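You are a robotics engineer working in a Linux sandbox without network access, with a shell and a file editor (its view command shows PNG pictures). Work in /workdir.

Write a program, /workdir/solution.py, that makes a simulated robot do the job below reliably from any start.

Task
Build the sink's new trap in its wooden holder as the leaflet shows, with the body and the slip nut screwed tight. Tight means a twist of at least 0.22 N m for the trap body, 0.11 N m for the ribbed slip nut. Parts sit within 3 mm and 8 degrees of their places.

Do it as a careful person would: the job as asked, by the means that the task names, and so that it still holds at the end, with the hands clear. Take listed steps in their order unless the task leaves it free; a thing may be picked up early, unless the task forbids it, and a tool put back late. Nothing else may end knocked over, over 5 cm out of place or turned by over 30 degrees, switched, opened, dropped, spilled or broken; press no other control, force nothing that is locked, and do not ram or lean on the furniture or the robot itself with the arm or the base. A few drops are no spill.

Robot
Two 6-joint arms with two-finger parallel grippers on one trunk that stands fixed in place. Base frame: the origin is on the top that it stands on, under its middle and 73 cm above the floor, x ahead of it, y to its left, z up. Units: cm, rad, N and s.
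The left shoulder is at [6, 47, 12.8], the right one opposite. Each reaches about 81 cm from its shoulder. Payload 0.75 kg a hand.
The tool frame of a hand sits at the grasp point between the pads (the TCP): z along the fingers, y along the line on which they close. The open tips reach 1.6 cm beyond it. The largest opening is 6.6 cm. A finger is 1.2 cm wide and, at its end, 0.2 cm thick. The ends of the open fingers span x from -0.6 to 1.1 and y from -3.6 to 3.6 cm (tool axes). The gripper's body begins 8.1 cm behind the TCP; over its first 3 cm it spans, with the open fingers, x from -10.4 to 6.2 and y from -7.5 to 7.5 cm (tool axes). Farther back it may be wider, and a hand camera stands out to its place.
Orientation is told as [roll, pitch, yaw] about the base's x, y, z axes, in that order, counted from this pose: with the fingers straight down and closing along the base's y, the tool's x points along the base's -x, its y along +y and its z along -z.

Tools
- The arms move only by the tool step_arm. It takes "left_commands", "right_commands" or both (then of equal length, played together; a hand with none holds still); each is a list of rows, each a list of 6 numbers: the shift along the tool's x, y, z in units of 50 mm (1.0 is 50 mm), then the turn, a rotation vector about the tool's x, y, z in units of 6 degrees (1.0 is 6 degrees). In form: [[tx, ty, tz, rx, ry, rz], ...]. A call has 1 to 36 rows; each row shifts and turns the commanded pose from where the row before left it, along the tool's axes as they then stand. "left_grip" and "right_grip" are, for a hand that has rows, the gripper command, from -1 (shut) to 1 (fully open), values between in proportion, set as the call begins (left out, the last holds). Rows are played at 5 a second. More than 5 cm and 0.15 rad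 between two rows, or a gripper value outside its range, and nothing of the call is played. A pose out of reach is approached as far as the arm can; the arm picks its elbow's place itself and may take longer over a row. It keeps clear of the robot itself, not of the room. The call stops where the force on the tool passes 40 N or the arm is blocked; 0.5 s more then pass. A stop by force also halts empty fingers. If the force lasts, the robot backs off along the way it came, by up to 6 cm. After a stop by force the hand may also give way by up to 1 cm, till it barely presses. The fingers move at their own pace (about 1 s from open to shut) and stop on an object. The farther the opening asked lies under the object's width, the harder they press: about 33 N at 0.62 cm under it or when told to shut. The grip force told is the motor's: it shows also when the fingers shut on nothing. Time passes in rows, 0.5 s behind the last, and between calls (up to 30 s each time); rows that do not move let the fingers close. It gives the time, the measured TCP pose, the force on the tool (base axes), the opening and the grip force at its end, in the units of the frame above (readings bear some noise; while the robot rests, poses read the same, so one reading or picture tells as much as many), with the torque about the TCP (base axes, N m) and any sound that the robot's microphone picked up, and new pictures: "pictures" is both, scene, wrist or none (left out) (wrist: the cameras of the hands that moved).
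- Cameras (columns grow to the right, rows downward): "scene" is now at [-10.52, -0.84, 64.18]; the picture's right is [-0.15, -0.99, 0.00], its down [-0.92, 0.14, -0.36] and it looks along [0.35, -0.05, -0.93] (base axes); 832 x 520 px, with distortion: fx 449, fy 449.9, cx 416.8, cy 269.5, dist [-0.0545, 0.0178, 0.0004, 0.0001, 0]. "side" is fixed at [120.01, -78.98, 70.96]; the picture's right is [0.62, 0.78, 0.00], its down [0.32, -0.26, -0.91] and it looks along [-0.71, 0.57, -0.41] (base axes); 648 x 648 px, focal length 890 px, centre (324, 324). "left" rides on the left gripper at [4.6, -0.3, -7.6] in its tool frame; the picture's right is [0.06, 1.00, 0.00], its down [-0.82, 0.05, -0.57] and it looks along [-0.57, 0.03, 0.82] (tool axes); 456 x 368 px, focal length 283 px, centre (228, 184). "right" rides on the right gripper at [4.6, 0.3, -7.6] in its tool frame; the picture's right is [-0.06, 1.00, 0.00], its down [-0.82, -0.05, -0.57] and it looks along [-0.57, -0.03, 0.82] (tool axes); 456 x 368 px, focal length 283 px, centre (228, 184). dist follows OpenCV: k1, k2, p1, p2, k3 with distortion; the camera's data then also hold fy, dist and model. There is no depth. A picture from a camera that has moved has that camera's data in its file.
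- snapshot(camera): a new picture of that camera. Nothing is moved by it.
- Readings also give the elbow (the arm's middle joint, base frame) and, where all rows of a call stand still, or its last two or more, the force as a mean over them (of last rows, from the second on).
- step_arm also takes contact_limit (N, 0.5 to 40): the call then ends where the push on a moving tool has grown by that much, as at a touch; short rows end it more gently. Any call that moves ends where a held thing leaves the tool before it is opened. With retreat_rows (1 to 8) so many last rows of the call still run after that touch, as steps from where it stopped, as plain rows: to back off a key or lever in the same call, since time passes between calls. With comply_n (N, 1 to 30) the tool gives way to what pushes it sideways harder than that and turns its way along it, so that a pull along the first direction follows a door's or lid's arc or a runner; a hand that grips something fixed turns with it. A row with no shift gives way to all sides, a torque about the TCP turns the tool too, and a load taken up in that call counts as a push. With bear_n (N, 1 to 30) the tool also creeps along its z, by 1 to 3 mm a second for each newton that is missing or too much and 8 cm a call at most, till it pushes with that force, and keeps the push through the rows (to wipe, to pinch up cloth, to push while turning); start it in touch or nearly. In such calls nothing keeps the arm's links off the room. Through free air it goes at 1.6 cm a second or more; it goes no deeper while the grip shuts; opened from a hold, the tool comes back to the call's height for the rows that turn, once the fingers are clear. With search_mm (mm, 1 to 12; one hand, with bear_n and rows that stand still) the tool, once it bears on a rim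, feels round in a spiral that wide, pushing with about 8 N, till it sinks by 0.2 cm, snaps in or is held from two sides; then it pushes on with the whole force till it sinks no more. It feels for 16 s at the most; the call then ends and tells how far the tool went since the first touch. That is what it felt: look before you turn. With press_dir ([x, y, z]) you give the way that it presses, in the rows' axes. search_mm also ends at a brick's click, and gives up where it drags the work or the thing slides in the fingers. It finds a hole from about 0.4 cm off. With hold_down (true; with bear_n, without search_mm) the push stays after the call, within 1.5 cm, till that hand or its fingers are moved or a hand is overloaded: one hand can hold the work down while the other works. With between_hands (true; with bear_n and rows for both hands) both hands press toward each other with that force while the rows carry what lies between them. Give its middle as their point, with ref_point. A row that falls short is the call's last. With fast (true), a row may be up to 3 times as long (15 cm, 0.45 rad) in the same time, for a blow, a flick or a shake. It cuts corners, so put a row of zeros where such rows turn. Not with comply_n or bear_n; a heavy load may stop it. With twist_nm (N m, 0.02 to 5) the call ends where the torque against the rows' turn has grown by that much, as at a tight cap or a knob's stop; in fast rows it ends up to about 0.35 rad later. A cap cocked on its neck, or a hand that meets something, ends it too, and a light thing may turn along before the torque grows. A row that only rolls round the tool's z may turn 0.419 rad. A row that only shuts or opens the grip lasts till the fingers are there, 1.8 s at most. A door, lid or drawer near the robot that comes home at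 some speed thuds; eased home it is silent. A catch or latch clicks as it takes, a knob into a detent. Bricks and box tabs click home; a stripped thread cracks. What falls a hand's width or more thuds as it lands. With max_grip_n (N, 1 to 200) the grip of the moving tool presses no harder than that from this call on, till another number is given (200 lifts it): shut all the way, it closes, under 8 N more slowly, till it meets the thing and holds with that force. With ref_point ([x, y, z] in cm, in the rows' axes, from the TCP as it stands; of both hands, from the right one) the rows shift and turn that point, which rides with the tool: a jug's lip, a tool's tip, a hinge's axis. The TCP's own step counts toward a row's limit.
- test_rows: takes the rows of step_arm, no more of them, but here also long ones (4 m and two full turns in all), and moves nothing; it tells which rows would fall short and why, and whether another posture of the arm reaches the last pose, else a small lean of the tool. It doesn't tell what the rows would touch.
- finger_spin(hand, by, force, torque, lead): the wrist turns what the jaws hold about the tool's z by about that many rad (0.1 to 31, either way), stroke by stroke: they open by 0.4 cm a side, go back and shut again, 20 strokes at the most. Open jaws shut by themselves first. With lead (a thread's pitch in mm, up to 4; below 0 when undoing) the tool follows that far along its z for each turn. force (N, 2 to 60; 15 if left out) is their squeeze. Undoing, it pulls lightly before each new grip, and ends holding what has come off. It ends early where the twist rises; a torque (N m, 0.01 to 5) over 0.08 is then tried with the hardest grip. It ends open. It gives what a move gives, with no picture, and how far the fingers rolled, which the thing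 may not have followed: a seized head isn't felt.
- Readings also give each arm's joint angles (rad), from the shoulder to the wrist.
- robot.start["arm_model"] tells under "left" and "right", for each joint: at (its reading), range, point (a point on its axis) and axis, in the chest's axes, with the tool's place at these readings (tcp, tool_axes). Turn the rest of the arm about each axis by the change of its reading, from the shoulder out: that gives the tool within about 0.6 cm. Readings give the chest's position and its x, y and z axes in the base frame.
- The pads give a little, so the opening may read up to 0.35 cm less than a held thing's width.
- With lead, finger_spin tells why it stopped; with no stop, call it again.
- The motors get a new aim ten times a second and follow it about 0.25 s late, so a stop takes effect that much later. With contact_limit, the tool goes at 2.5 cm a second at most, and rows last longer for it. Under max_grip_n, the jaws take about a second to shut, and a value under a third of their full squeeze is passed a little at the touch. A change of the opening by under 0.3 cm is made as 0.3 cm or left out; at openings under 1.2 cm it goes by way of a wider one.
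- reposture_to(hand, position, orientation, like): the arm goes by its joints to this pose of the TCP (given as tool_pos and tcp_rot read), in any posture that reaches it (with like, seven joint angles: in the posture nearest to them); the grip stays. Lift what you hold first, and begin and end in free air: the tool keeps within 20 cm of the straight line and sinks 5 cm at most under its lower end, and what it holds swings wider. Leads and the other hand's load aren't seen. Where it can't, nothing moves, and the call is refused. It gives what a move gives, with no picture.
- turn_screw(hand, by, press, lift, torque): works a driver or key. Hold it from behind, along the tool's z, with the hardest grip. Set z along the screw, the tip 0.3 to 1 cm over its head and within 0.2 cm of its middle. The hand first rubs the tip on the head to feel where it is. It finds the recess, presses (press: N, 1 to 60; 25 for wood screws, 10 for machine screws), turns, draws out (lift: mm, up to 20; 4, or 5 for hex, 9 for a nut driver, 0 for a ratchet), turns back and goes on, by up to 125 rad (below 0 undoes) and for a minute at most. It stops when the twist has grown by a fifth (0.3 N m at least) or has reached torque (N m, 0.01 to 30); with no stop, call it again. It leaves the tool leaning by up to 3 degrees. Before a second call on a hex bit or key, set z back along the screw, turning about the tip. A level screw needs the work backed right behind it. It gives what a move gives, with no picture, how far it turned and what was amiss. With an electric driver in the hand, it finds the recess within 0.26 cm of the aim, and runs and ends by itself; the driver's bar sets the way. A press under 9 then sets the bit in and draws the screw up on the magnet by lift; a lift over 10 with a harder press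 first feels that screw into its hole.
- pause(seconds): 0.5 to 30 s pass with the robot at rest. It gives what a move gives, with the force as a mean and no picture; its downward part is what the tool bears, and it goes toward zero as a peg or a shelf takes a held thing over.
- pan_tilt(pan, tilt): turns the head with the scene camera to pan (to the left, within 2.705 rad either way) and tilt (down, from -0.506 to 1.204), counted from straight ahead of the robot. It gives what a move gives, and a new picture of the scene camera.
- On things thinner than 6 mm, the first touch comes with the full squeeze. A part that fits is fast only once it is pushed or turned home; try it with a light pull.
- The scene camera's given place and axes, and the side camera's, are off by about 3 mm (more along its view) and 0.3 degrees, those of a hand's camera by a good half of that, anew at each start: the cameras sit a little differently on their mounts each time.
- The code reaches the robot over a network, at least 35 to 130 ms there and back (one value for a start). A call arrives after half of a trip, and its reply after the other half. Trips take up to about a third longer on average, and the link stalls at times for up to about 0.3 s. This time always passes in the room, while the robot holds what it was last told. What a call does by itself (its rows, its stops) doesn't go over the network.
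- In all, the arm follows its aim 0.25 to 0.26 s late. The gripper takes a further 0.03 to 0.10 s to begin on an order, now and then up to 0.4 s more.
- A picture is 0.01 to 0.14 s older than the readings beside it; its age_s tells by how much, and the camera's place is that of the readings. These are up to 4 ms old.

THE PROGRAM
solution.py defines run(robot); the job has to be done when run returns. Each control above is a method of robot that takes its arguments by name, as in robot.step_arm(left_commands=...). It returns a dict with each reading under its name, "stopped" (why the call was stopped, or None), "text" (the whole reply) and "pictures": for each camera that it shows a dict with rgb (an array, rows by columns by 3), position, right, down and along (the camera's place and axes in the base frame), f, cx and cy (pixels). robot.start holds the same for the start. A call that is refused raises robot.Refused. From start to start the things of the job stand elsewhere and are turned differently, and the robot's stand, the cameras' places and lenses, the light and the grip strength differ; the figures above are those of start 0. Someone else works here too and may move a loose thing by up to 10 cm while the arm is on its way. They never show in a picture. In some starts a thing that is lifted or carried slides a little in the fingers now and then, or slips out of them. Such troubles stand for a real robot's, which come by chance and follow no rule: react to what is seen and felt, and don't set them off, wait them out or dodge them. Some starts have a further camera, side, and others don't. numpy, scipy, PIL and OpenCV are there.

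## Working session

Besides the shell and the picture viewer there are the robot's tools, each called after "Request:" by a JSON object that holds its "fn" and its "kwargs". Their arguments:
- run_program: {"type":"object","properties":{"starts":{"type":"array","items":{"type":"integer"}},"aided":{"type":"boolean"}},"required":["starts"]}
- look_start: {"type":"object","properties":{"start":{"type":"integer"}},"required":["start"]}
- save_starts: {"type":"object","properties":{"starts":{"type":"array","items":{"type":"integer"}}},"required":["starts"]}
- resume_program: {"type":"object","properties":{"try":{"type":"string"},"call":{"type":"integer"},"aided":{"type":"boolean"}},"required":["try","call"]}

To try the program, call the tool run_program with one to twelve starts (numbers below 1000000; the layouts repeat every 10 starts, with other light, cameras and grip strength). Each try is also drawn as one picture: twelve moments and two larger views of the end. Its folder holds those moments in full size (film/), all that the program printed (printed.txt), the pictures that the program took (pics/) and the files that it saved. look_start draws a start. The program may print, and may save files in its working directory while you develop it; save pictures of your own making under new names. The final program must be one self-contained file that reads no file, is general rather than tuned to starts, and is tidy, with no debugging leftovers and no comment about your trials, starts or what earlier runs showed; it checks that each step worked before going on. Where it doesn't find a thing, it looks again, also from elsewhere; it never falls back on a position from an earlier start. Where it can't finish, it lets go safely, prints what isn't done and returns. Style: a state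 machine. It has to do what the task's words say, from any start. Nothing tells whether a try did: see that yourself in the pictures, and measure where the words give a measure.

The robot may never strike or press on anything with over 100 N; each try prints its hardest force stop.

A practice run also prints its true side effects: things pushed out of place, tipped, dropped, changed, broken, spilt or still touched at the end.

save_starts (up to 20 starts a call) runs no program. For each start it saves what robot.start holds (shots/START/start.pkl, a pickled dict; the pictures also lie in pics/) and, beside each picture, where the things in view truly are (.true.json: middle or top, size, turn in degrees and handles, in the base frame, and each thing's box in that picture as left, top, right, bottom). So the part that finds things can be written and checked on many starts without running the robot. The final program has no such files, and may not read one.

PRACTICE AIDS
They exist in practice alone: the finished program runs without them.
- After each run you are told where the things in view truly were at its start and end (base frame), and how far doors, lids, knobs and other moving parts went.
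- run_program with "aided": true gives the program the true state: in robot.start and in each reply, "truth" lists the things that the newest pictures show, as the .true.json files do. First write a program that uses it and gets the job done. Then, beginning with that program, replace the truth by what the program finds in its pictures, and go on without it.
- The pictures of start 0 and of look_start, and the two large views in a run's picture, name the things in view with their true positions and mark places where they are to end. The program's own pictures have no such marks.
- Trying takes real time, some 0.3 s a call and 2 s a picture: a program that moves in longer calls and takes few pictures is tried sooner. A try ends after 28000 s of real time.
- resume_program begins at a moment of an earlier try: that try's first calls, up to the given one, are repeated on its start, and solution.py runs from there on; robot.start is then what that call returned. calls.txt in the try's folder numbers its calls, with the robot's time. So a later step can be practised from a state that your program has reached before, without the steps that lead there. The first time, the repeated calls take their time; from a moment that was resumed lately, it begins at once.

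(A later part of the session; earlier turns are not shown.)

```bash
cd /workdir; ls; ls dev; wc -l dev/*.py; cat dev/mk.sh; cat dev/last.sh
```

```text
__pycache__
dev
pics
runs
shots
solution.py
start0
v
a1.py
a2.py
a3.py
base0.py
c1.py
c2.py
c3.py
c4.py
c4b.py
c5.py
c6.py
c7.py
c8.py
c9.py
dev0.py
dim.json
dims.py
e1.py
e2.py
e3.py
e4.py
e5.py
e6.py
e7.py
e8.py
l1.py
last.sh
lib.py
mk.sh
mont.py
s10_geom.py
s20_parts.py
s30_view.py
s35_fit.py
s40_hand.py
shapes0.py
t1.py
t2.py
t3.py
t4.py
tr.py
x0.py
    6 dev/a1.py
   24 dev/a2.py
    6 dev/a3.py
   42 dev/base0.py
   15 dev/c1.py
   80 dev/c2.py
   78 dev/c3.py
   15 dev/c4.py
   17 dev/c4b.py
   37 dev/c5.py
   16 dev/c6.py
   49 dev/c7.py
   18 dev/c8.py
   19 dev/c9.py
   37 dev/dev0.py
   63 dev/dims.py
   25 dev/e1.py
   14 dev/e2.py
   13 dev/e3.py
   16 dev/e4.py
   12 dev/e5.py
   15 dev/e6.py
   25 dev/e7.py
   10 dev/e8.py
   13 dev/l1.py
    6 dev/lib.py
   14 dev/mont.py
  201 dev/s10_geom.py
   71 dev/s20_parts.py
  122 dev/s30_view.py
   91 dev/s35_fit.py
  233 dev/s40_hand.py
   42 dev/shapes0.py
   27 dev/t1.py
   44 dev/t2.py
   24 dev/t3.py
   22 dev/t4.py
    8 dev/tr.py
  101 dev/x0.py
 1671 total
#!/bin/bash
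# mk.sh extra files...
cd /workdir/dev
cat s10_geom.py s20_parts.py s30_view.py s35_fit.py s40_hand.py "$@" > ../solution.py
python3 -m py_compile ../solution.py
#!/bin/bash
cd /workdir/runs; d=$(ls -d */ | tail -1); echo $d; awk "/$1/{f=1} f" $d/log.txt | grep -v "${2:-zzzz}" | cut -c1-${3:-170}; cat $d/printed.txt | tail -5
```

```bash
cd /workdir/dev; cat s10_geom.py s20_parts.py
```

```text
import itertools
import math

import cv2
import numpy as np
from scipy.linalg import block_diag
from scipy.spatial import ConvexHull
from scipy.spatial.transform import Rotation

# ---------------------------------------------------------------- geometry
# Lengths are in cm, angles in rad; a pose is a 4 x 4 matrix.

UP = np.array([0.0, 0.0, 1.0])
FINGERS_DOWN = np.diag([-1.0, 1.0, -1.0])


def pose(position=(0.0, 0.0, 0.0), axes=None):
    out = np.eye(4)
    out[:3, 3] = position
    if axes is not None:
        out[:3, :3] = axes
    return out


def turn(vector):
    return Rotation.from_rotvec(vector).as_matrix()


def turn_vector(axes):
    return Rotation.from_matrix(axes).as_rotvec()


def about_z(angle):
    return turn(UP * angle)


def inverse(frame):
    return pose(-frame[:3, :3].T @ frame[:3, 3], frame[:3, :3].T)


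def carry(frame, points):
    return np.asarray(points, float) @ frame[:3, :3].T + frame[:3, 3]


def nudged(frame, twist):
    """The frame shifted by twist[:3] and turned about its own origin by twist[3:]."""
    return pose(frame[:3, 3] + twist[:3], turn(twist[3:]) @ frame[:3, :3])


def twist_between(first, second):
    return np.r_[second[:3, 3] - first[:3, 3], turn_vector(second[:3, :3] @ first[:3, :3].T)]


def wrap(angle, period=2 * math.pi):
    return (angle + period / 2) % period - period / 2


def norm(vector):
    return float(np.linalg.norm(vector))


def unit(vectors):
    return vectors / np.maximum(np.linalg.norm(vectors, axis=-1, keepdims=True), 1e-9)


def heading(frame):
    return math.atan2(frame[1, 0], frame[0, 0])


def lean(frame):
    return math.acos(min(1.0, abs(frame[2, 2])))


def turn_onto(first, second):
    """The least rotation that lays one direction on another."""
    axis = np.cross(first, second)
    return turn(unit(axis) * math.atan2(norm(axis), float(first @ second)))


def spread(level=0.0, height=0.0, tilt=0.0, yaw=0.0):
    """The covariance of a twist with these standard deviations."""
    return np.diag(np.array([level, level, height, tilt, tilt, yaw]) ** 2 + 1e-10)


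def circle(count, start=0.0):
    angles = start + np.arange(count) * 2 * math.pi / count
    return np.c_[np.cos(angles), np.sin(angles), np.zeros(count)]


# ---------------------------------------------------------------- shapes
# A piece gives points on its edges with their tangents, and tells which points it hides from an eye.

SKIN = 0.03


class Round:
    """A turned piece about z: circular edges (r, z), outlined walls (r, z0, z1), tubes (r_in, r_out, z0, z1)."""

    def __init__(self, rims=(), walls=(), tubes=(), frame=None):
        self.rims, self.walls, self.tubes = rims, walls, tubes
        self.frame = np.eye(4) if frame is None else frame

    def edges(self, eye, step):
        eye = carry(inverse(self.frame), eye)
        points, tangents = [np.zeros((0, 3))], [np.zeros((0, 3))]
        for radius, height in self.rims:
            out = circle(max(12, int(2 * math.pi * round(radius, 1) / step)))
            points.append(out * radius + UP * height)
            tangents.append(np.cross(UP, out))
        reach, bearing = math.hypot(eye[0], eye[1]), math.atan2(eye[1], eye[0])
        for radius, low, high in self.walls:
            if reach > 1.15 * radius:
                count = max(2, int(round(high - low, 1) / step))
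                heights = low + (high - low) * (np.arange(count) + 0.5) / count
                for side in (-1, 1):
                    foot = circle(1, bearing + side * math.acos(radius / reach)) * radius
                    points.append(foot + heights[:, None] * UP)
                    tangents.append(np.tile(UP, (count, 1)))
        return carry(self.frame, np.vstack(points)), np.vstack(tangents) @ self.frame[:3, :3].T

    def hides(self, points, eye):
        back = inverse(self.frame)
        points = carry(back, points)
        ray = carry(back, eye) - points
        rise = np.where(np.abs(ray[:, 2]) < 1e-6, 1e-6, ray[:, 2])
        nearest = -(points[:, :2] * ray[:, :2]).sum(1) / np.maximum((ray[:, :2] ** 2).sum(1), 1e-9)
        hidden = np.zeros(len(points), bool)

        def reach(share):
            return np.hypot(points[:, 0] + share * ray[:, 0], points[:, 1] + share * ray[:, 1])

        for inner, outer, low, high in self.tubes:
            a, b = (low + SKIN - points[:, 2]) / rise, (high - SKIN - points[:, 2]) / rise
            first, last = np.maximum(np.minimum(a, b), 0.0), np.minimum(np.maximum(a, b), 1.0)
            hidden |= ((first < last) & (reach(np.clip(nearest, first, last)) < outer - SKIN)
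                       & (np.maximum(reach(first), reach(last)) > inner + SKIN))
        return hidden


class Flat:
    """A piece with straight edges (pairs of points) and convex blocks (their corners)."""

    def __init__(self, lines=(), blocks=()):
        self.lines = [np.array(line, float) for line in lines]
        self.blocks = [np.unique(np.round(ConvexHull(block).equations, 5), axis=0) for block in blocks]

    def edges(self, eye, step):
        points, tangents = [np.zeros((0, 3))], [np.zeros((0, 3))]
        for first, last in self.lines:
            count = max(2, int(round(norm(last - first), 1) / step))
            points.append(first + (last - first) * ((np.arange(count) + 0.5) / count)[:, None])
            tangents.append(np.tile(unit(last - first), (count, 1)))
        return np.vstack(points), np.vstack(tangents)

    def hides(self, points, eye):
        hidden = np.zeros(len(points), bool)
        for planes in self.blocks:
            start = points @ planes[:, :3].T + planes[:, 3] + SKIN
            slope = (eye - points) @ planes[:, :3].T
            share = -start / np.where(np.abs(slope) < 1e-9, 1e-9, slope)
            first = np.where(slope <= -1e-9, share, 0.0).max(1).clip(0.0)
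            last = np.where(slope > -1e-9, share, 1.0).min(1).clip(None, 1.0)
            hidden |= first < last
        return hidden


def loop(corners):
    return [(corners[i], corners[(i + 1) % len(corners)]) for i in range(len(corners))]


def hexagon(across_flats, height, start=0.0):
    return circle(6, start) * across_flats / math.sqrt(3) + UP * height


def oblong(length, width, height):
    return np.array([(x * length / 2, y * width / 2, height) for x, y in ((1, 1), (-1, 1), (-1, -1), (1, -1))])


def prism(lower, upper):
    return Flat(loop(lower) + loop(upper) + list(zip(lower, upper)), [np.vstack([lower, upper])])


class Body:
    """A shape (a list of pieces) at a pose; doubt is the covariance of that pose, as a twist."""

    def __init__(self, name, pieces, frame, doubt=None):
        self.name, self.pieces, self.frame = name, pieces, frame
        self.doubt = spread() if doubt is None else doubt
        self.support, self.seen = 0.0, 0

    def edges(self, eye, step):
        eye = carry(inverse(self.frame), eye)
        found = [piece.edges(eye, step) for piece in self.pieces]
        return np.vstack([points for points, _ in found]), np.vstack([tangents for _, tangents in found])

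    def hides(self, points, eye):
        back = inverse(self.frame)
        points, eye = carry(back, points), carry(back, eye)
        return np.any([piece.hides(points, eye) for piece in self.pieces], axis=0)


# ---------------------------------------------------------------- the things


def cup_shape():
    lower, upper = hexagon(4.0, 0.1, math.pi / 6), hexagon(4.0, 1.55, math.pi / 6)
    return [Round(rims=[(2.09, 6.0), (2.46, 6.0), (2.9, 4.6), (2.9, 2.38)], walls=[(2.9, 2.38, 4.6)],
                  tubes=[(2.09, 2.46, 4.5, 6.0), (2.09, 2.9, 2.38, 4.6), (0, 2.55, 2.0, 2.48), (0, 2.2, 1.55, 2.1)]),
            Flat(loop(lower) + list(zip(lower, upper)), [np.vstack([lower, upper])])]


def seal_shape():
    return [Round(rims=[(2.48, 0.33), (2.91, 0.33), (2.48, 0.07), (2.91, 0.07)], tubes=[(2.48, 2.91, 0.07, 0.33)])]


def body_shape():
    return [Round(rims=[(1.65, 6.8), (2.06, 6.8), (2.9, 4.31), (2.9, 0.0), (2.59, 4.63)], walls=[(2.9, 0.0, 4.31)],
                  tubes=[(1.65, 2.06, 4.31, 6.8), (1.3, 2.9, 0.0, 4.31), (1.3, 2.59, 0.0, 4.63)]),
            Round(rims=[(1.3, 5.4)], walls=[(1.3, 2.9, 5.4)], tubes=[(0, 1.3, 2.0, 5.4)],
                  frame=pose((0, 0, 2.72), turn([0, math.pi / 2, 0])))]


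def pipe_shape():
    return [Round(rims=[(1.33, 7.5), (1.6, 7.5), (1.54, 0.0)], walls=[(1.6, 0.2, 7.5)],
                  tubes=[(1.33, 1.6, 0.2, 7.5), (1.23, 1.54, 0.0, 1.0)])]


def washer_shape():
    return [Round(rims=[(1.68, 0.8), (2.03, 0.8), (2.02, 0.0), (1.68, 0.0)], tubes=[(1.68, 2.02, 0.0, 0.8)])]


def nut_shape():
    return [Round(rims=[(1.65, 2.4), (2.415, 2.4), (2.6, 2.16), (2.6, 0.0)], walls=[(2.6, 0.0, 2.16)],
                  tubes=[(1.65, 2.415, 0.0, 2.4), (1.7, 2.57, 0.0, 2.16)])]


def fitting_shape():
    return [Round(rims=[(2.735, 3.89), (2.0, 3.71), (1.27, 0.0), (1.87, 1.55)], walls=[(1.27, 0.0, 1.55), (1.87, 1.55, 2.9)],
                  tubes=[(0, 1.27, 0.0, 1.65), (0, 1.87, 1.55, 3.6), (0, 2.3, 3.25, 3.6), (0, 2.735, 3.6, 3.71)])]


def holder_shape():
    start = math.pi / 2
    foot, top = hexagon(8.41, 0.56, start), hexagon(8.41, 2.02, start)
    floor, throat, mouth = hexagon(4.14, 0.56, start), hexagon(4.14, 1.78, start), hexagon(4.48, 2.02, start)
    under, plate = oblong(14.92, 11.44, 0.0), oblong(14.92, 11.44, 0.56)
    rings = (foot, top, floor, throat, mouth)
    sides = [np.array([ring[j] for ring in rings for j in (i, (i + 1) % 6)]) for i in range(6)]
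    lines = [line for ring in rings + (under, plate) for line in loop(ring)]
    screws = [Round(rims=[(0.45, 0.6)], frame=pose(spot)) for spot in oblong(12.58, 9.1, 0.0)]
    return [Flat(lines, [np.vstack([under, plate])] + sides)] + screws


def finger_shape(opening):
    """Both fingers in the tool's frame, a little too fat, with the edges that the hand's camera sees."""
    lines, blocks = [], []
    for side in (-1, 1):
        pad = opening / 2
        lines += [[(0.756, side * pad, 1.6), (-0.05, side * pad, 1.6)],
                  [(-0.15, side * pad, 1.6), (-0.677, side * pad, -1.5)],
                  [(0.856, side * (pad + 0.15), 1.6), (1.298, side * (pad + 1.577), -1.0)]]
        blocks.append([(x, side * (pad + y), z) for z, xs, ys in ((1.7, (-0.25, 0.96), (-0.08, 0.35)),
                                                                  (-5.0, (-1.4, 2.1), (-0.08, 4.0)))
                       for x in xs for y in ys])
    return Flat(lines), Flat(blocks=blocks)


SHAPES = {"holder": holder_shape(), "rest": [prism(oblong(2.75, 8.47, 0.0), oblong(2.75, 8.47, 1.2))],
          "cup": cup_shape(), "seal": seal_shape(), "body": body_shape(), "pipe": pipe_shape(),
          "washer": washer_shape(), "nut": nut_shape(), "fitting": fitting_shape()}
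```

```bash
cd /workdir/dev; cat s30_view.py s35_fit.py
```

```text
# ---------------------------------------------------------------- pictures


class View:
    """A picture with its camera; frame holds the picture's right, down and along as columns.

    doubt is the covariance of that frame, and riders are bodies, in the camera's frame, that block its sight.
    """

    def __init__(self, picture):
        left, _, right = np.linalg.svd(np.array([picture["right"], picture["down"], picture["along"]], float).T)
        self.frame = pose(picture["position"], left @ right)
        self.focal = np.array([picture["f"], picture.get("fy", picture["f"])])
        self.centre = np.array([picture["cx"], picture["cy"]]) - 0.5
        self.dist = np.array(picture.get("dist", np.zeros(5)), float)
        self.rgb = np.asarray(picture["rgb"], np.float32)
        self.size = np.array(self.rgb.shape[1::-1])
        self.smooth = cv2.GaussianBlur(self.rgb, (0, 0), 0.6)
        self.light = cv2.GaussianBlur(255 * (self.rgb / 255) ** 2.2, (0, 0), 0.6)
        self.slopes = None
        self.doubt = spread()
        self.riders = []

    @property
    def eye(self):
        return self.frame[:3, 3]

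    def project(self, points):
        local = (points - self.eye) @ self.frame[:3, :3]
        flat = (local[..., :2] / np.maximum(local[..., 2:], 1e-3)).clip(-1.6, 1.6)
        if self.dist.any():
            k1, k2, p1, p2, k3 = self.dist
            x, y = flat[..., 0], flat[..., 1]
            rr = x * x + y * y
            gain = 1 + rr * (k1 + rr * (k2 + rr * k3))
            flat = np.stack([x * gain + 2 * p1 * x * y + p2 * (rr + 2 * x * x),
                             y * gain + p1 * (rr + 2 * y * y) + 2 * p2 * x * y], -1)
        return flat * self.focal + self.centre

    def shows(self, points, border=3.0):
        pixels = self.project(points)
        return (((points - self.eye) @ self.frame[:3, 2] > 1.0)
                & (pixels > border).all(-1) & (pixels < self.size - 1 - border).all(-1))

    def on_level(self, pixels, height):
        """Where the rays through these pixels meet a level plane."""
        matrix = np.array([[self.focal[0], 0, self.centre[0]], [0, self.focal[1], self.centre[1]], [0, 0, 1]])
        flat = cv2.undistortPoints(np.asarray(pixels, np.float64).reshape(-1, 1, 2), matrix, self.dist)[:, 0]
        rays = np.c_[flat, np.ones(len(flat))] @ self.frame[:3, :3].T
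        return self.eye + rays * ((height - self.eye[2]) / np.minimum(rays[:, 2], -1e-3))[:, None]

    @staticmethod
    def sample(image, pixels):
        spots = pixels.reshape(-1, 2).astype(np.float32)
        padded = np.zeros((-(-max(len(spots), 1) // 1024) * 1024, 2), np.float32)
        padded[:len(spots)] = spots
        values = cv2.remap(image, padded.reshape(-1, 1024, 2), None, cv2.INTER_LINEAR, borderMode=cv2.BORDER_REPLICATE)
        return values.reshape((-1,) + image.shape[2:])[:len(spots)].reshape(pixels.shape[:-1] + image.shape[2:])

    def slope_field(self):
        """Edge strength (0 to 1) times the cosine and sine of twice the edge normal's angle, a little spread."""
        if self.slopes is None:
            dx = cv2.Sobel(self.smooth, cv2.CV_32F, 1, 0) / 8
            dy = cv2.Sobel(self.smooth, cv2.CV_32F, 0, 1) / 8
            field = np.dstack([(dx * dx - dy * dy).sum(2), 2 * (dx * dy).sum(2)])
            power = np.linalg.norm(field, axis=2, keepdims=True)
            self.slopes = cv2.GaussianBlur(field / (power + 50.0), (0, 0), 0.8)
        return self.slopes

    def outline(self, body, others=(), spacing=4.0):
        """The body's edge points in sight: points and tangents in its own frame."""
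        step = spacing * norm(body.frame[:3, 3] + 2 * body.frame[:3, 2] - self.eye) / self.focal[0]
        points, tangents = body.edges(self.eye, step)
        world = carry(body.frame, points)
        along = tangents @ body.frame[:3, :3].T
        keep = self.shows(world) & (np.abs((unit(world - self.eye) * along).sum(1)) < 0.96)
        for other in [body] + [other for other in others if other is not body]:
            if keep.any():
                keep[keep] = ~other.hides(world[keep], self.eye)
        for rider in self.riders:
            if keep.any():
                keep[keep] = ~rider.hides(carry(inverse(self.frame), world[keep]), np.zeros(3))
        return points[keep], tangents[keep]

    def trace(self, frame, points, tangents):
        """Pixels and picture normals of edge points given in a body's frame."""
        pixels = self.project(carry(frame, points))
        along = unit(self.project(carry(frame, points + 0.01 * tangents)) - pixels)
        return pixels, np.stack([along[..., 1], -along[..., 0]], -1)

    def match(self, pixels, normals):
        """How well edges of these directions lie at these pixels, as a mean over the last but one axis."""
        field = self.sample(self.slope_field(), pixels)
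        fit = (field[..., 0] * (normals[..., 0] ** 2 - normals[..., 1] ** 2)
               + field[..., 1] * 2 * normals[..., 0] * normals[..., 1])
        return (fit * ((pixels > 0) & (pixels < self.size - 1)).all(-1)).mean(-1)

    def find_edges(self, pixels, normals, reach):
        """For each pixel the offset along its normal to the likeliest edge, and that edge's weight."""
        offsets = np.arange(-reach - 1.5, reach + 1.75, 0.5)
        along = np.stack([-normals[:, 1], normals[:, 0]], -1)
        spots = pixels[:, None] + offsets[None, :, None] * normals[:, None]
        rows = [self.sample(self.light, spots + side * along[:, None]) for side in (-1.2, 0.0, 1.2)]
        profile = sum(rows) / 3
        across = np.linalg.norm(profile[:, 4:] - profile[:, :-4], axis=2) / 2
        sideways = np.linalg.norm(rows[2] - rows[0], axis=2)[:, 2:-2] / 2.4
        before, here, after = across[:, :-2], across[:, 1:-1], across[:, 2:]
        places = offsets[3:-3] + 0.25 * (after - before) / np.maximum(2 * here - before - after, 1e-3)
        gain = 2.2 * ((profile[:, 3:-3].mean(2) + 1.0) / 255) ** 0.545
        strength = here / gain
        weights = strength ** 2 / (strength ** 2 + 25.0)
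        weights *= (here >= before) & (here > after) & (strength > 2.0) & (sideways[:, 1:-1] < 0.5 * here + gain)
        best = np.argmax(weights * np.exp(-0.5 * (places.clip(-99, 99) / (0.6 * reach)) ** 2), axis=1)
        index = np.arange(len(pixels))
        return np.where(weights[index, best] > 0, places[index, best], 0.0), weights[index, best]

    def pull(self, points, normals):
        """How far along its normal each point's pixel goes for a shift of the point."""
        pixels = self.project(points)
        return np.stack([((self.project(points + 1e-3 * axis) - pixels) * normals).sum(1) for axis in np.eye(3)], 1) * 1e3


class Fit:
    """Moves a camera and some bodies, each within its doubt, till the bodies' edges lie on the picture's."""

    EDGE_NOISE = 0.8

    def __init__(self, view, bodies, others=()):
        self.view, self.others = view, list(bodies) + list(others)
        self.bodies = []
        for body in bodies:
            body.support, body.seen = 0.0, len(view.outline(body, self.others)[0])
            if body.seen >= 8:
                self.bodies.append(body)
        self.movers = [view] + self.bodies
        self.origins = [mover.frame for mover in self.movers]
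        self.root = np.linalg.cholesky(block_diag(*[mover.doubt for mover in self.movers]))
        self.state = np.zeros(len(self.root))
        self.information = np.eye(len(self.root))

    def place(self, state):
        self.state = state
        for mover, origin, twist in zip(self.movers, self.origins, (self.root @ state).reshape(-1, 6)):
            mover.frame = nudged(origin, twist)

    def edges(self, spacing):
        """Pixels and normals of all edges in sight, how the pixels go with the state, and whose they are."""
        view, found = self.view, []
        for index, body in enumerate(self.bodies, 1):
            points, tangents = view.outline(body, self.others, spacing)
            pixels, normals = view.trace(body.frame, points, tangents)
            world = carry(body.frame, points)
            flow = np.stack([view.project(world + 1e-3 * axis) - pixels for axis in np.eye(3)], -1) * 1e3
            slopes = np.zeros((len(points), 2, len(self.root)))
            slopes[..., :6] = -np.concatenate([flow, np.cross((world - view.eye)[:, None], flow)], -1)
            slopes[..., 6 * index:6 * index + 6] = np.concatenate(
                [flow, np.cross((world - body.frame[:3, 3])[:, None], flow)], -1)
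            found.append((pixels, normals, slopes @ self.root, np.full(len(points), index)))
        return [np.concatenate(column) for column in zip(*found)]

    def search(self, ways=3, most=40000):
        """Tries a grid along the ways in which the edges are most in doubt."""
        pixels, normals, slopes, _ = self.edges(7.0)
        if len(pixels) < 4:
            return
        across = (slopes * normals[..., None]).sum(1)
        _, sizes, ways_of = np.linalg.svd(across / math.sqrt(len(pixels)), full_matrices=False)
        sizes, ways_of = sizes[:ways], ways_of[:ways]
        counts = np.floor(3 * sizes / 1.1)
        counts = np.floor(counts / max(1.0, (np.prod(2 * counts + 1) / most) ** (1 / ways)))
        axes = [np.linspace(-3, 3, int(2 * count + 1)) if count else [0.0] for count in counts]
        grid = np.array(list(itertools.product(*axes)))
        flows = (slopes @ ways_of.T).transpose(2, 0, 1).astype(np.float32)
        scores = np.concatenate([self.view.match(pixels + np.tensordot(part, flows, 1), normals)
                                 for part in np.array_split(grid, 1 + len(grid) * len(pixels) // 500000)])
        self.place(self.state + grid[np.argmax(scores - 0.003 * (grid ** 2).sum(1))] @ ways_of)

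    def refine(self, reaches=(4.0, 3.0, 2.0, 1.5, 1.5)):
        for reach in reaches:
            pixels, normals, slopes, owners = self.edges(4.0)
            if len(pixels) < 4:
                return
            offsets, strengths = self.view.find_edges(pixels, normals, reach)
            across = (slopes * normals[..., None]).sum(1)
            step = np.zeros(len(self.state))
            for _ in range(4):
                misses = offsets - across @ step
                weights = strengths / (1 + (misses / (0.3 * reach)) ** 2) ** 2 / self.EDGE_NOISE ** 2
                self.information = across.T @ (across * weights[:, None]) + np.eye(len(step))
                step = np.linalg.solve(self.information, across.T @ (weights * offsets) - self.state)
            self.place(self.state + step)
            found = (strengths > 0) & (np.abs(offsets - across @ step) < 0.7)
            for index, body in enumerate(self.bodies, 1):
                body.seen = int((owners == index).sum())
                body.support = float(found[owners == index].sum()) / max(body.seen, 1)

    def solve(self):
        """Returns the share of the edges that were found."""
        if not self.bodies:
            return 0.0
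        self.search()
        self.refine()
        return sum(body.support * body.seen for body in self.bodies) / max(1, sum(body.seen for body in self.bodies))

    def keep(self):
        doubt = self.root @ np.linalg.solve(self.information, self.root.T)
        for index, mover in enumerate(self.movers):
            mover.doubt = doubt[6 * index:6 * index + 6, 6 * index:6 * index + 6] + spread()

    def undo(self):
        self.place(np.zeros(len(self.state)))
```

```bash
cd /workdir/dev; cat s40_hand.py
```

```text
# ---------------------------------------------------------------- the hands

FULL_OPENING = 6.6
STILL = [0.0] * 6
TURN_WEIGHT = np.array([1.0, 1.0, 1.0, 20.0, 20.0, 20.0])


class Arm:
    """The joint chain of one arm."""

    def __init__(self, start, side):
        model = start["arm_model"][side]
        chest = pose(start["chest position"], np.array(start["chest axes"], float).T)
        self.used = [index for index, axis in enumerate(model["axis"]) if norm(axis) > 0.5]
        self.axes = unit(np.array(model["axis"], float)[self.used] @ chest[:3, :3].T)
        self.points = carry(chest, np.array(model["point"], float)[self.used])
        self.zero = np.array(model["at"], float)[self.used]
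        self.tool = chest @ pose(model["tcp"], np.array(model["tool_axes"], float).T)
        self.shoulder = self.points[1]
        self.length = norm(self.points[2] - self.points[1]) + norm(self.points[4] - self.points[2])
        self.wrist_to_tool = norm(self.tool[:3, 3] - self.points[4])

    def forward(self, joints):
        """The tool's pose, and its twist for a turn of each joint."""
        frame, axes, points = np.eye(4), [], []
        for axis, point, angle in zip(self.axes, self.points, joints - self.zero):
            axes.append(frame[:3, :3] @ axis)
            points.append(carry(frame, point))
            rotation = turn(axis * angle)
            frame = frame @ pose(point - rotation @ point, rotation)
        frame = frame @ self.tool
        return frame, np.hstack([np.cross(axes, frame[:3, 3] - points), axes]).T

    def joints_for(self, target):
        joints = self.zero.copy()
        joints[0] += self.axes[0, 2] * wrap(self.bearing(target[:3, 3]) - self.bearing(self.tool[:3, 3]))
        joints[5] += np.sign(self.axes[5, 2]) * (self.roll(target) - self.roll(self.tool))
        for _ in range(30):
            frame, slopes = self.forward(joints)
            slopes, miss = slopes * TURN_WEIGHT[:, None], twist_between(frame, target) * TURN_WEIGHT
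            if norm(miss) < 2e-3:
                break
            step = np.linalg.solve(slopes.T @ slopes + 0.5 * np.eye(6), slopes.T @ miss)
            joints += step / max(1.0, 2.5 * np.abs(step).max())
        return joints

    def bearing(self, position):
        return math.atan2(position[1] - self.shoulder[1], position[0] - self.shoulder[0])

    def roll(self, frame):
        """How far the hand is turned from pointing away from the shoulder."""
        return wrap(heading(frame) + math.pi - self.bearing(frame[:3, 3]))

    def upright(self, position, roll):
        return pose(position, about_z(self.bearing(position) + roll) @ FINGERS_DOWN)

    def spare_reach(self, position):
        return self.length - norm(position + UP * self.wrist_to_tool - self.shoulder)

    def between(self, first, last, shares):
        """Poses on the straight way between two, with the wrist rolling the way that its joint allows."""
        rolls = self.roll(first), self.roll(last)
        leans = [turn_vector(self.upright(end[:3, 3], roll)[:3, :3].T @ end[:3, :3])
                 for end, roll in zip((first, last), rolls)]
        return [self.upright(first[:3, 3] * (1 - share) + last[:3, 3] * share, rolls[0] * (1 - share) + rolls[1] * share)
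                @ pose(axes=turn(leans[0] * (1 - share) + leans[1] * share)) for share in shares]


class Hand:
    """A hand, with a running estimate of where it truly is.

    The estimate's state: an offset for each joint, a shift of the whole arm, and a twist that holds only near here.
    """

    NEAR_HERE = spread(0.13, 0.13, 0.005, 0.005)
    SLACK = np.array([0.0035, 0.0, 0.005, 0.0, 0.0, 0.0])

    def __init__(self, robot, side):
        self.robot, self.side, self.arm = robot, side, Arm(robot.start, side)
        self.error = np.zeros(15)
        self.doubt = block_diag(np.eye(6) * 0.035 ** 2, np.diag([0.3, 0.3, 0.15]) ** 2, self.NEAR_HERE)
        self.held = None
        self.reading = None
        self.taken_up = np.zeros(6)
        self.read(robot.start)
        self.aim = self.reading
        self.mount = inverse(self.reading) @ View(robot.start["pictures"][side]).frame

    def read(self, reply):
        side, before = self.side, self.reading
        self.reply = reply
        self.reading = pose(reply[side + "_tool_pos"],
                            Rotation.from_euler("xyz", reply[side + "_tcp_rot"]).as_matrix() @ FINGERS_DOWN)
        self.joints = np.array(reply[side + "_joint angles"], float)[self.arm.used]
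        self.opening = reply[side + "_width"]
        self.force = np.array(reply.get(side + "_mean force", reply[side + "_wrist_force"]), float)
        if before is not None:
            moved = twist_between(before, self.reading)
            lasting = np.r_[np.ones(9), np.full(6, math.exp(-(norm(moved[:3]) + 5 * norm(moved[3:])) / 60))]
            self.error *= lasting
            self.doubt *= np.outer(lasting, lasting)
            self.doubt[9:, 9:] += (1 - lasting[-1] ** 2) * self.NEAR_HERE
        return reply

    def extra(self):
        return self.error[9:] + np.r_[self.error[6:9], 0, 0, 0]

    @property
    def pose(self):
        as_read, truly = (self.arm.forward(self.joints + offsets)[0] for offsets in (0.0, self.error[:6]))
        return nudged(self.reading @ inverse(as_read) @ truly, self.extra())

    def reading_for(self, target):
        """What the readings are to tell when the tool truly is at the target."""
        target = nudged(target, -self.extra())
        joints = self.arm.joints_for(target)
        truly, as_read = (self.arm.forward(joints - offsets)[0] for offsets in (0.0, self.error[:6]))
        return target @ inverse(truly) @ as_read

    # ---- seeing

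    def picture(self):
        """A new view from the hand's camera, in the tool's frame."""
        view = View(self.robot.snapshot(camera=self.side)["pictures"][self.side])
        view.frame = self.mount
        return view

    def fingers(self):
        return Body("fingers", [finger_shape(self.opening)[1]], np.eye(4))

    def find_mount(self):
        """Tells from the open, empty fingers where the camera sits."""
        view = self.picture()
        view.doubt = spread(0.18, 0.18)
        if Fit(view, [Body("fingers", [finger_shape(self.opening)[0]], np.eye(4))]).solve() < 0.6:
            return False
        self.mount = view.frame
        return True

    def set_in_room(self, view):
        """Moves a view from the tool's frame to the room's, and returns how its pose goes with the state."""
        view.riders = [Body(body.name, body.pieces, inverse(self.mount) @ body.frame)
                       for body in (self.fingers(), self.held) if body]
        tool = self.pose
        view.frame = tool @ self.mount
        lever = np.eye(6)
        lever[:3, 3:] = np.cross(np.eye(3), view.eye - tool[:3, 3]).T
        slopes = lever @ np.hstack([self.arm.forward(self.joints + self.error[:6])[1], np.eye(6, 3), np.eye(6)])
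        view.doubt = slopes @ self.doubt @ slopes.T + spread(0.01, 0.01, 0.0005, 0.0005)
        return slopes

    def learn(self, view, slopes, prior):
        """Takes over what a fit has found of the camera's pose."""
        gain = self.doubt @ slopes.T @ np.linalg.inv(prior)
        self.doubt -= gain @ (prior - view.doubt) @ gain.T
        self.doubt = (self.doubt + self.doubt.T) / 2
        for _ in range(3):
            self.error += gain @ twist_between(self.pose @ self.mount, view.frame)

    # ---- moving

    def call(self, rows, grip=None, **options):
        if grip is not None:
            options[self.side + "_grip"] = grip
        reply = self.read(self.robot.step_arm(**{self.side + "_commands": rows}, **options))
        if reply["stopped"] or "bear_n" in options or "comply_n" in options:
            self.aim = self.reading
        return reply

    def rows_through(self, aims):
        steps = [inverse(before) @ after for before, after in zip([self.aim] + aims, aims)]
        return [np.r_[step[:3, 3] / 5, turn_vector(step[:3, :3]) / math.radians(6)].tolist() for step in steps]

    def play(self, aims, **options):
        """Goes through these commanded poses; returns why it was stopped, if it was."""
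        for first in range(0, len(aims), 36):
            part = aims[first:first + 36]
            rows = self.rows_through(part)
            steps = [twist_between(before, after) for before, after in zip([self.aim] + part, part)]
            self.aim = part[-1]
            stopped = self.call(rows, **options)["stopped"]
            for step in steps[-8:]:
                self.taken_up = np.clip(self.taken_up + self.joint_step(step), -self.SLACK, self.SLACK)
            if stopped:
                return stopped
        return None

    def way(self, first, last, pace):
        """Commanded poses from one to another, easing in and out, at most pace cm apart."""
        coarse = self.arm.between(first, last, np.linspace(0, 1, 9))
        turning = max(norm(twist_between(a, b)[3:]) for a, b in zip(coarse, coarse[1:])) * 8
        count = max(1, math.ceil(1.8 * max(norm(last[:3, 3] - first[:3, 3]) / pace, turning / 0.135)))
        shares = np.arange(1, count + 1) / count
        return self.arm.between(first, last, shares - 0.125 * np.sin(2 * math.pi * shares))

    def move(self, *targets, pace=4.5, **options):
        """Takes the tool truly through these poses, to within the joints' give."""
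        aims = [self.aim]
        for target in targets:
            aims += self.way(aims[-1], self.reading_for(target), pace)
        return self.play(aims[1:] + aims[-1:], **options)

    def joint_step(self, twist):
        slopes = self.arm.forward(self.joints + self.error[:6])[1] * TURN_WEIGHT[:, None]
        return np.linalg.solve(slopes.T @ slopes + 0.05 * np.eye(6), slopes.T @ (twist * TURN_WEIGHT))

    def shift(self, twist, pace=0.35, **options):
        """Moves the tool by a small twist; a joint that has to reverse gets its slack on top."""
        step = self.joint_step(np.asarray(twist, float))
        step += np.where(np.abs(step) > 0.001, self.SLACK * np.sign(step) - self.taken_up, 0.0)
        joints = self.arm.joints_for(self.aim)
        before, after = (self.arm.forward(joints + change)[0] for change in (0.0, step))
        aims = self.way(self.aim, self.aim @ inverse(before) @ after, pace)
        return self.play(aims, **options)

    def sink(self, target, step, turning=False):
        """One step down that also puts the tool sideways right. The wrist's joints are too coarse for fine turns."""
        miss = twist_between(self.pose, target)
        return self.shift(np.r_[0.75 * miss[:2], -step, 0.75 * miss[3:] * (turning or norm(miss[3:]) > 0.03)])

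    def lower_to(self, target, within=0.06):
        """Comes straight down to the target in shrinking steps, so that no joint has to reverse on the way."""
        for _ in range(10):
            miss = twist_between(self.pose, target)
            left, lined_up = -miss[2], norm(miss[:2]) < within
            if left < (0.12 if lined_up else -0.1):
                break
            step = 0.6 * left if left > 0.6 or not lined_up else left
            if self.sink(target, max(0.1, step), turning=left > 0.8):
                break
        return twist_between(self.pose, target)
```

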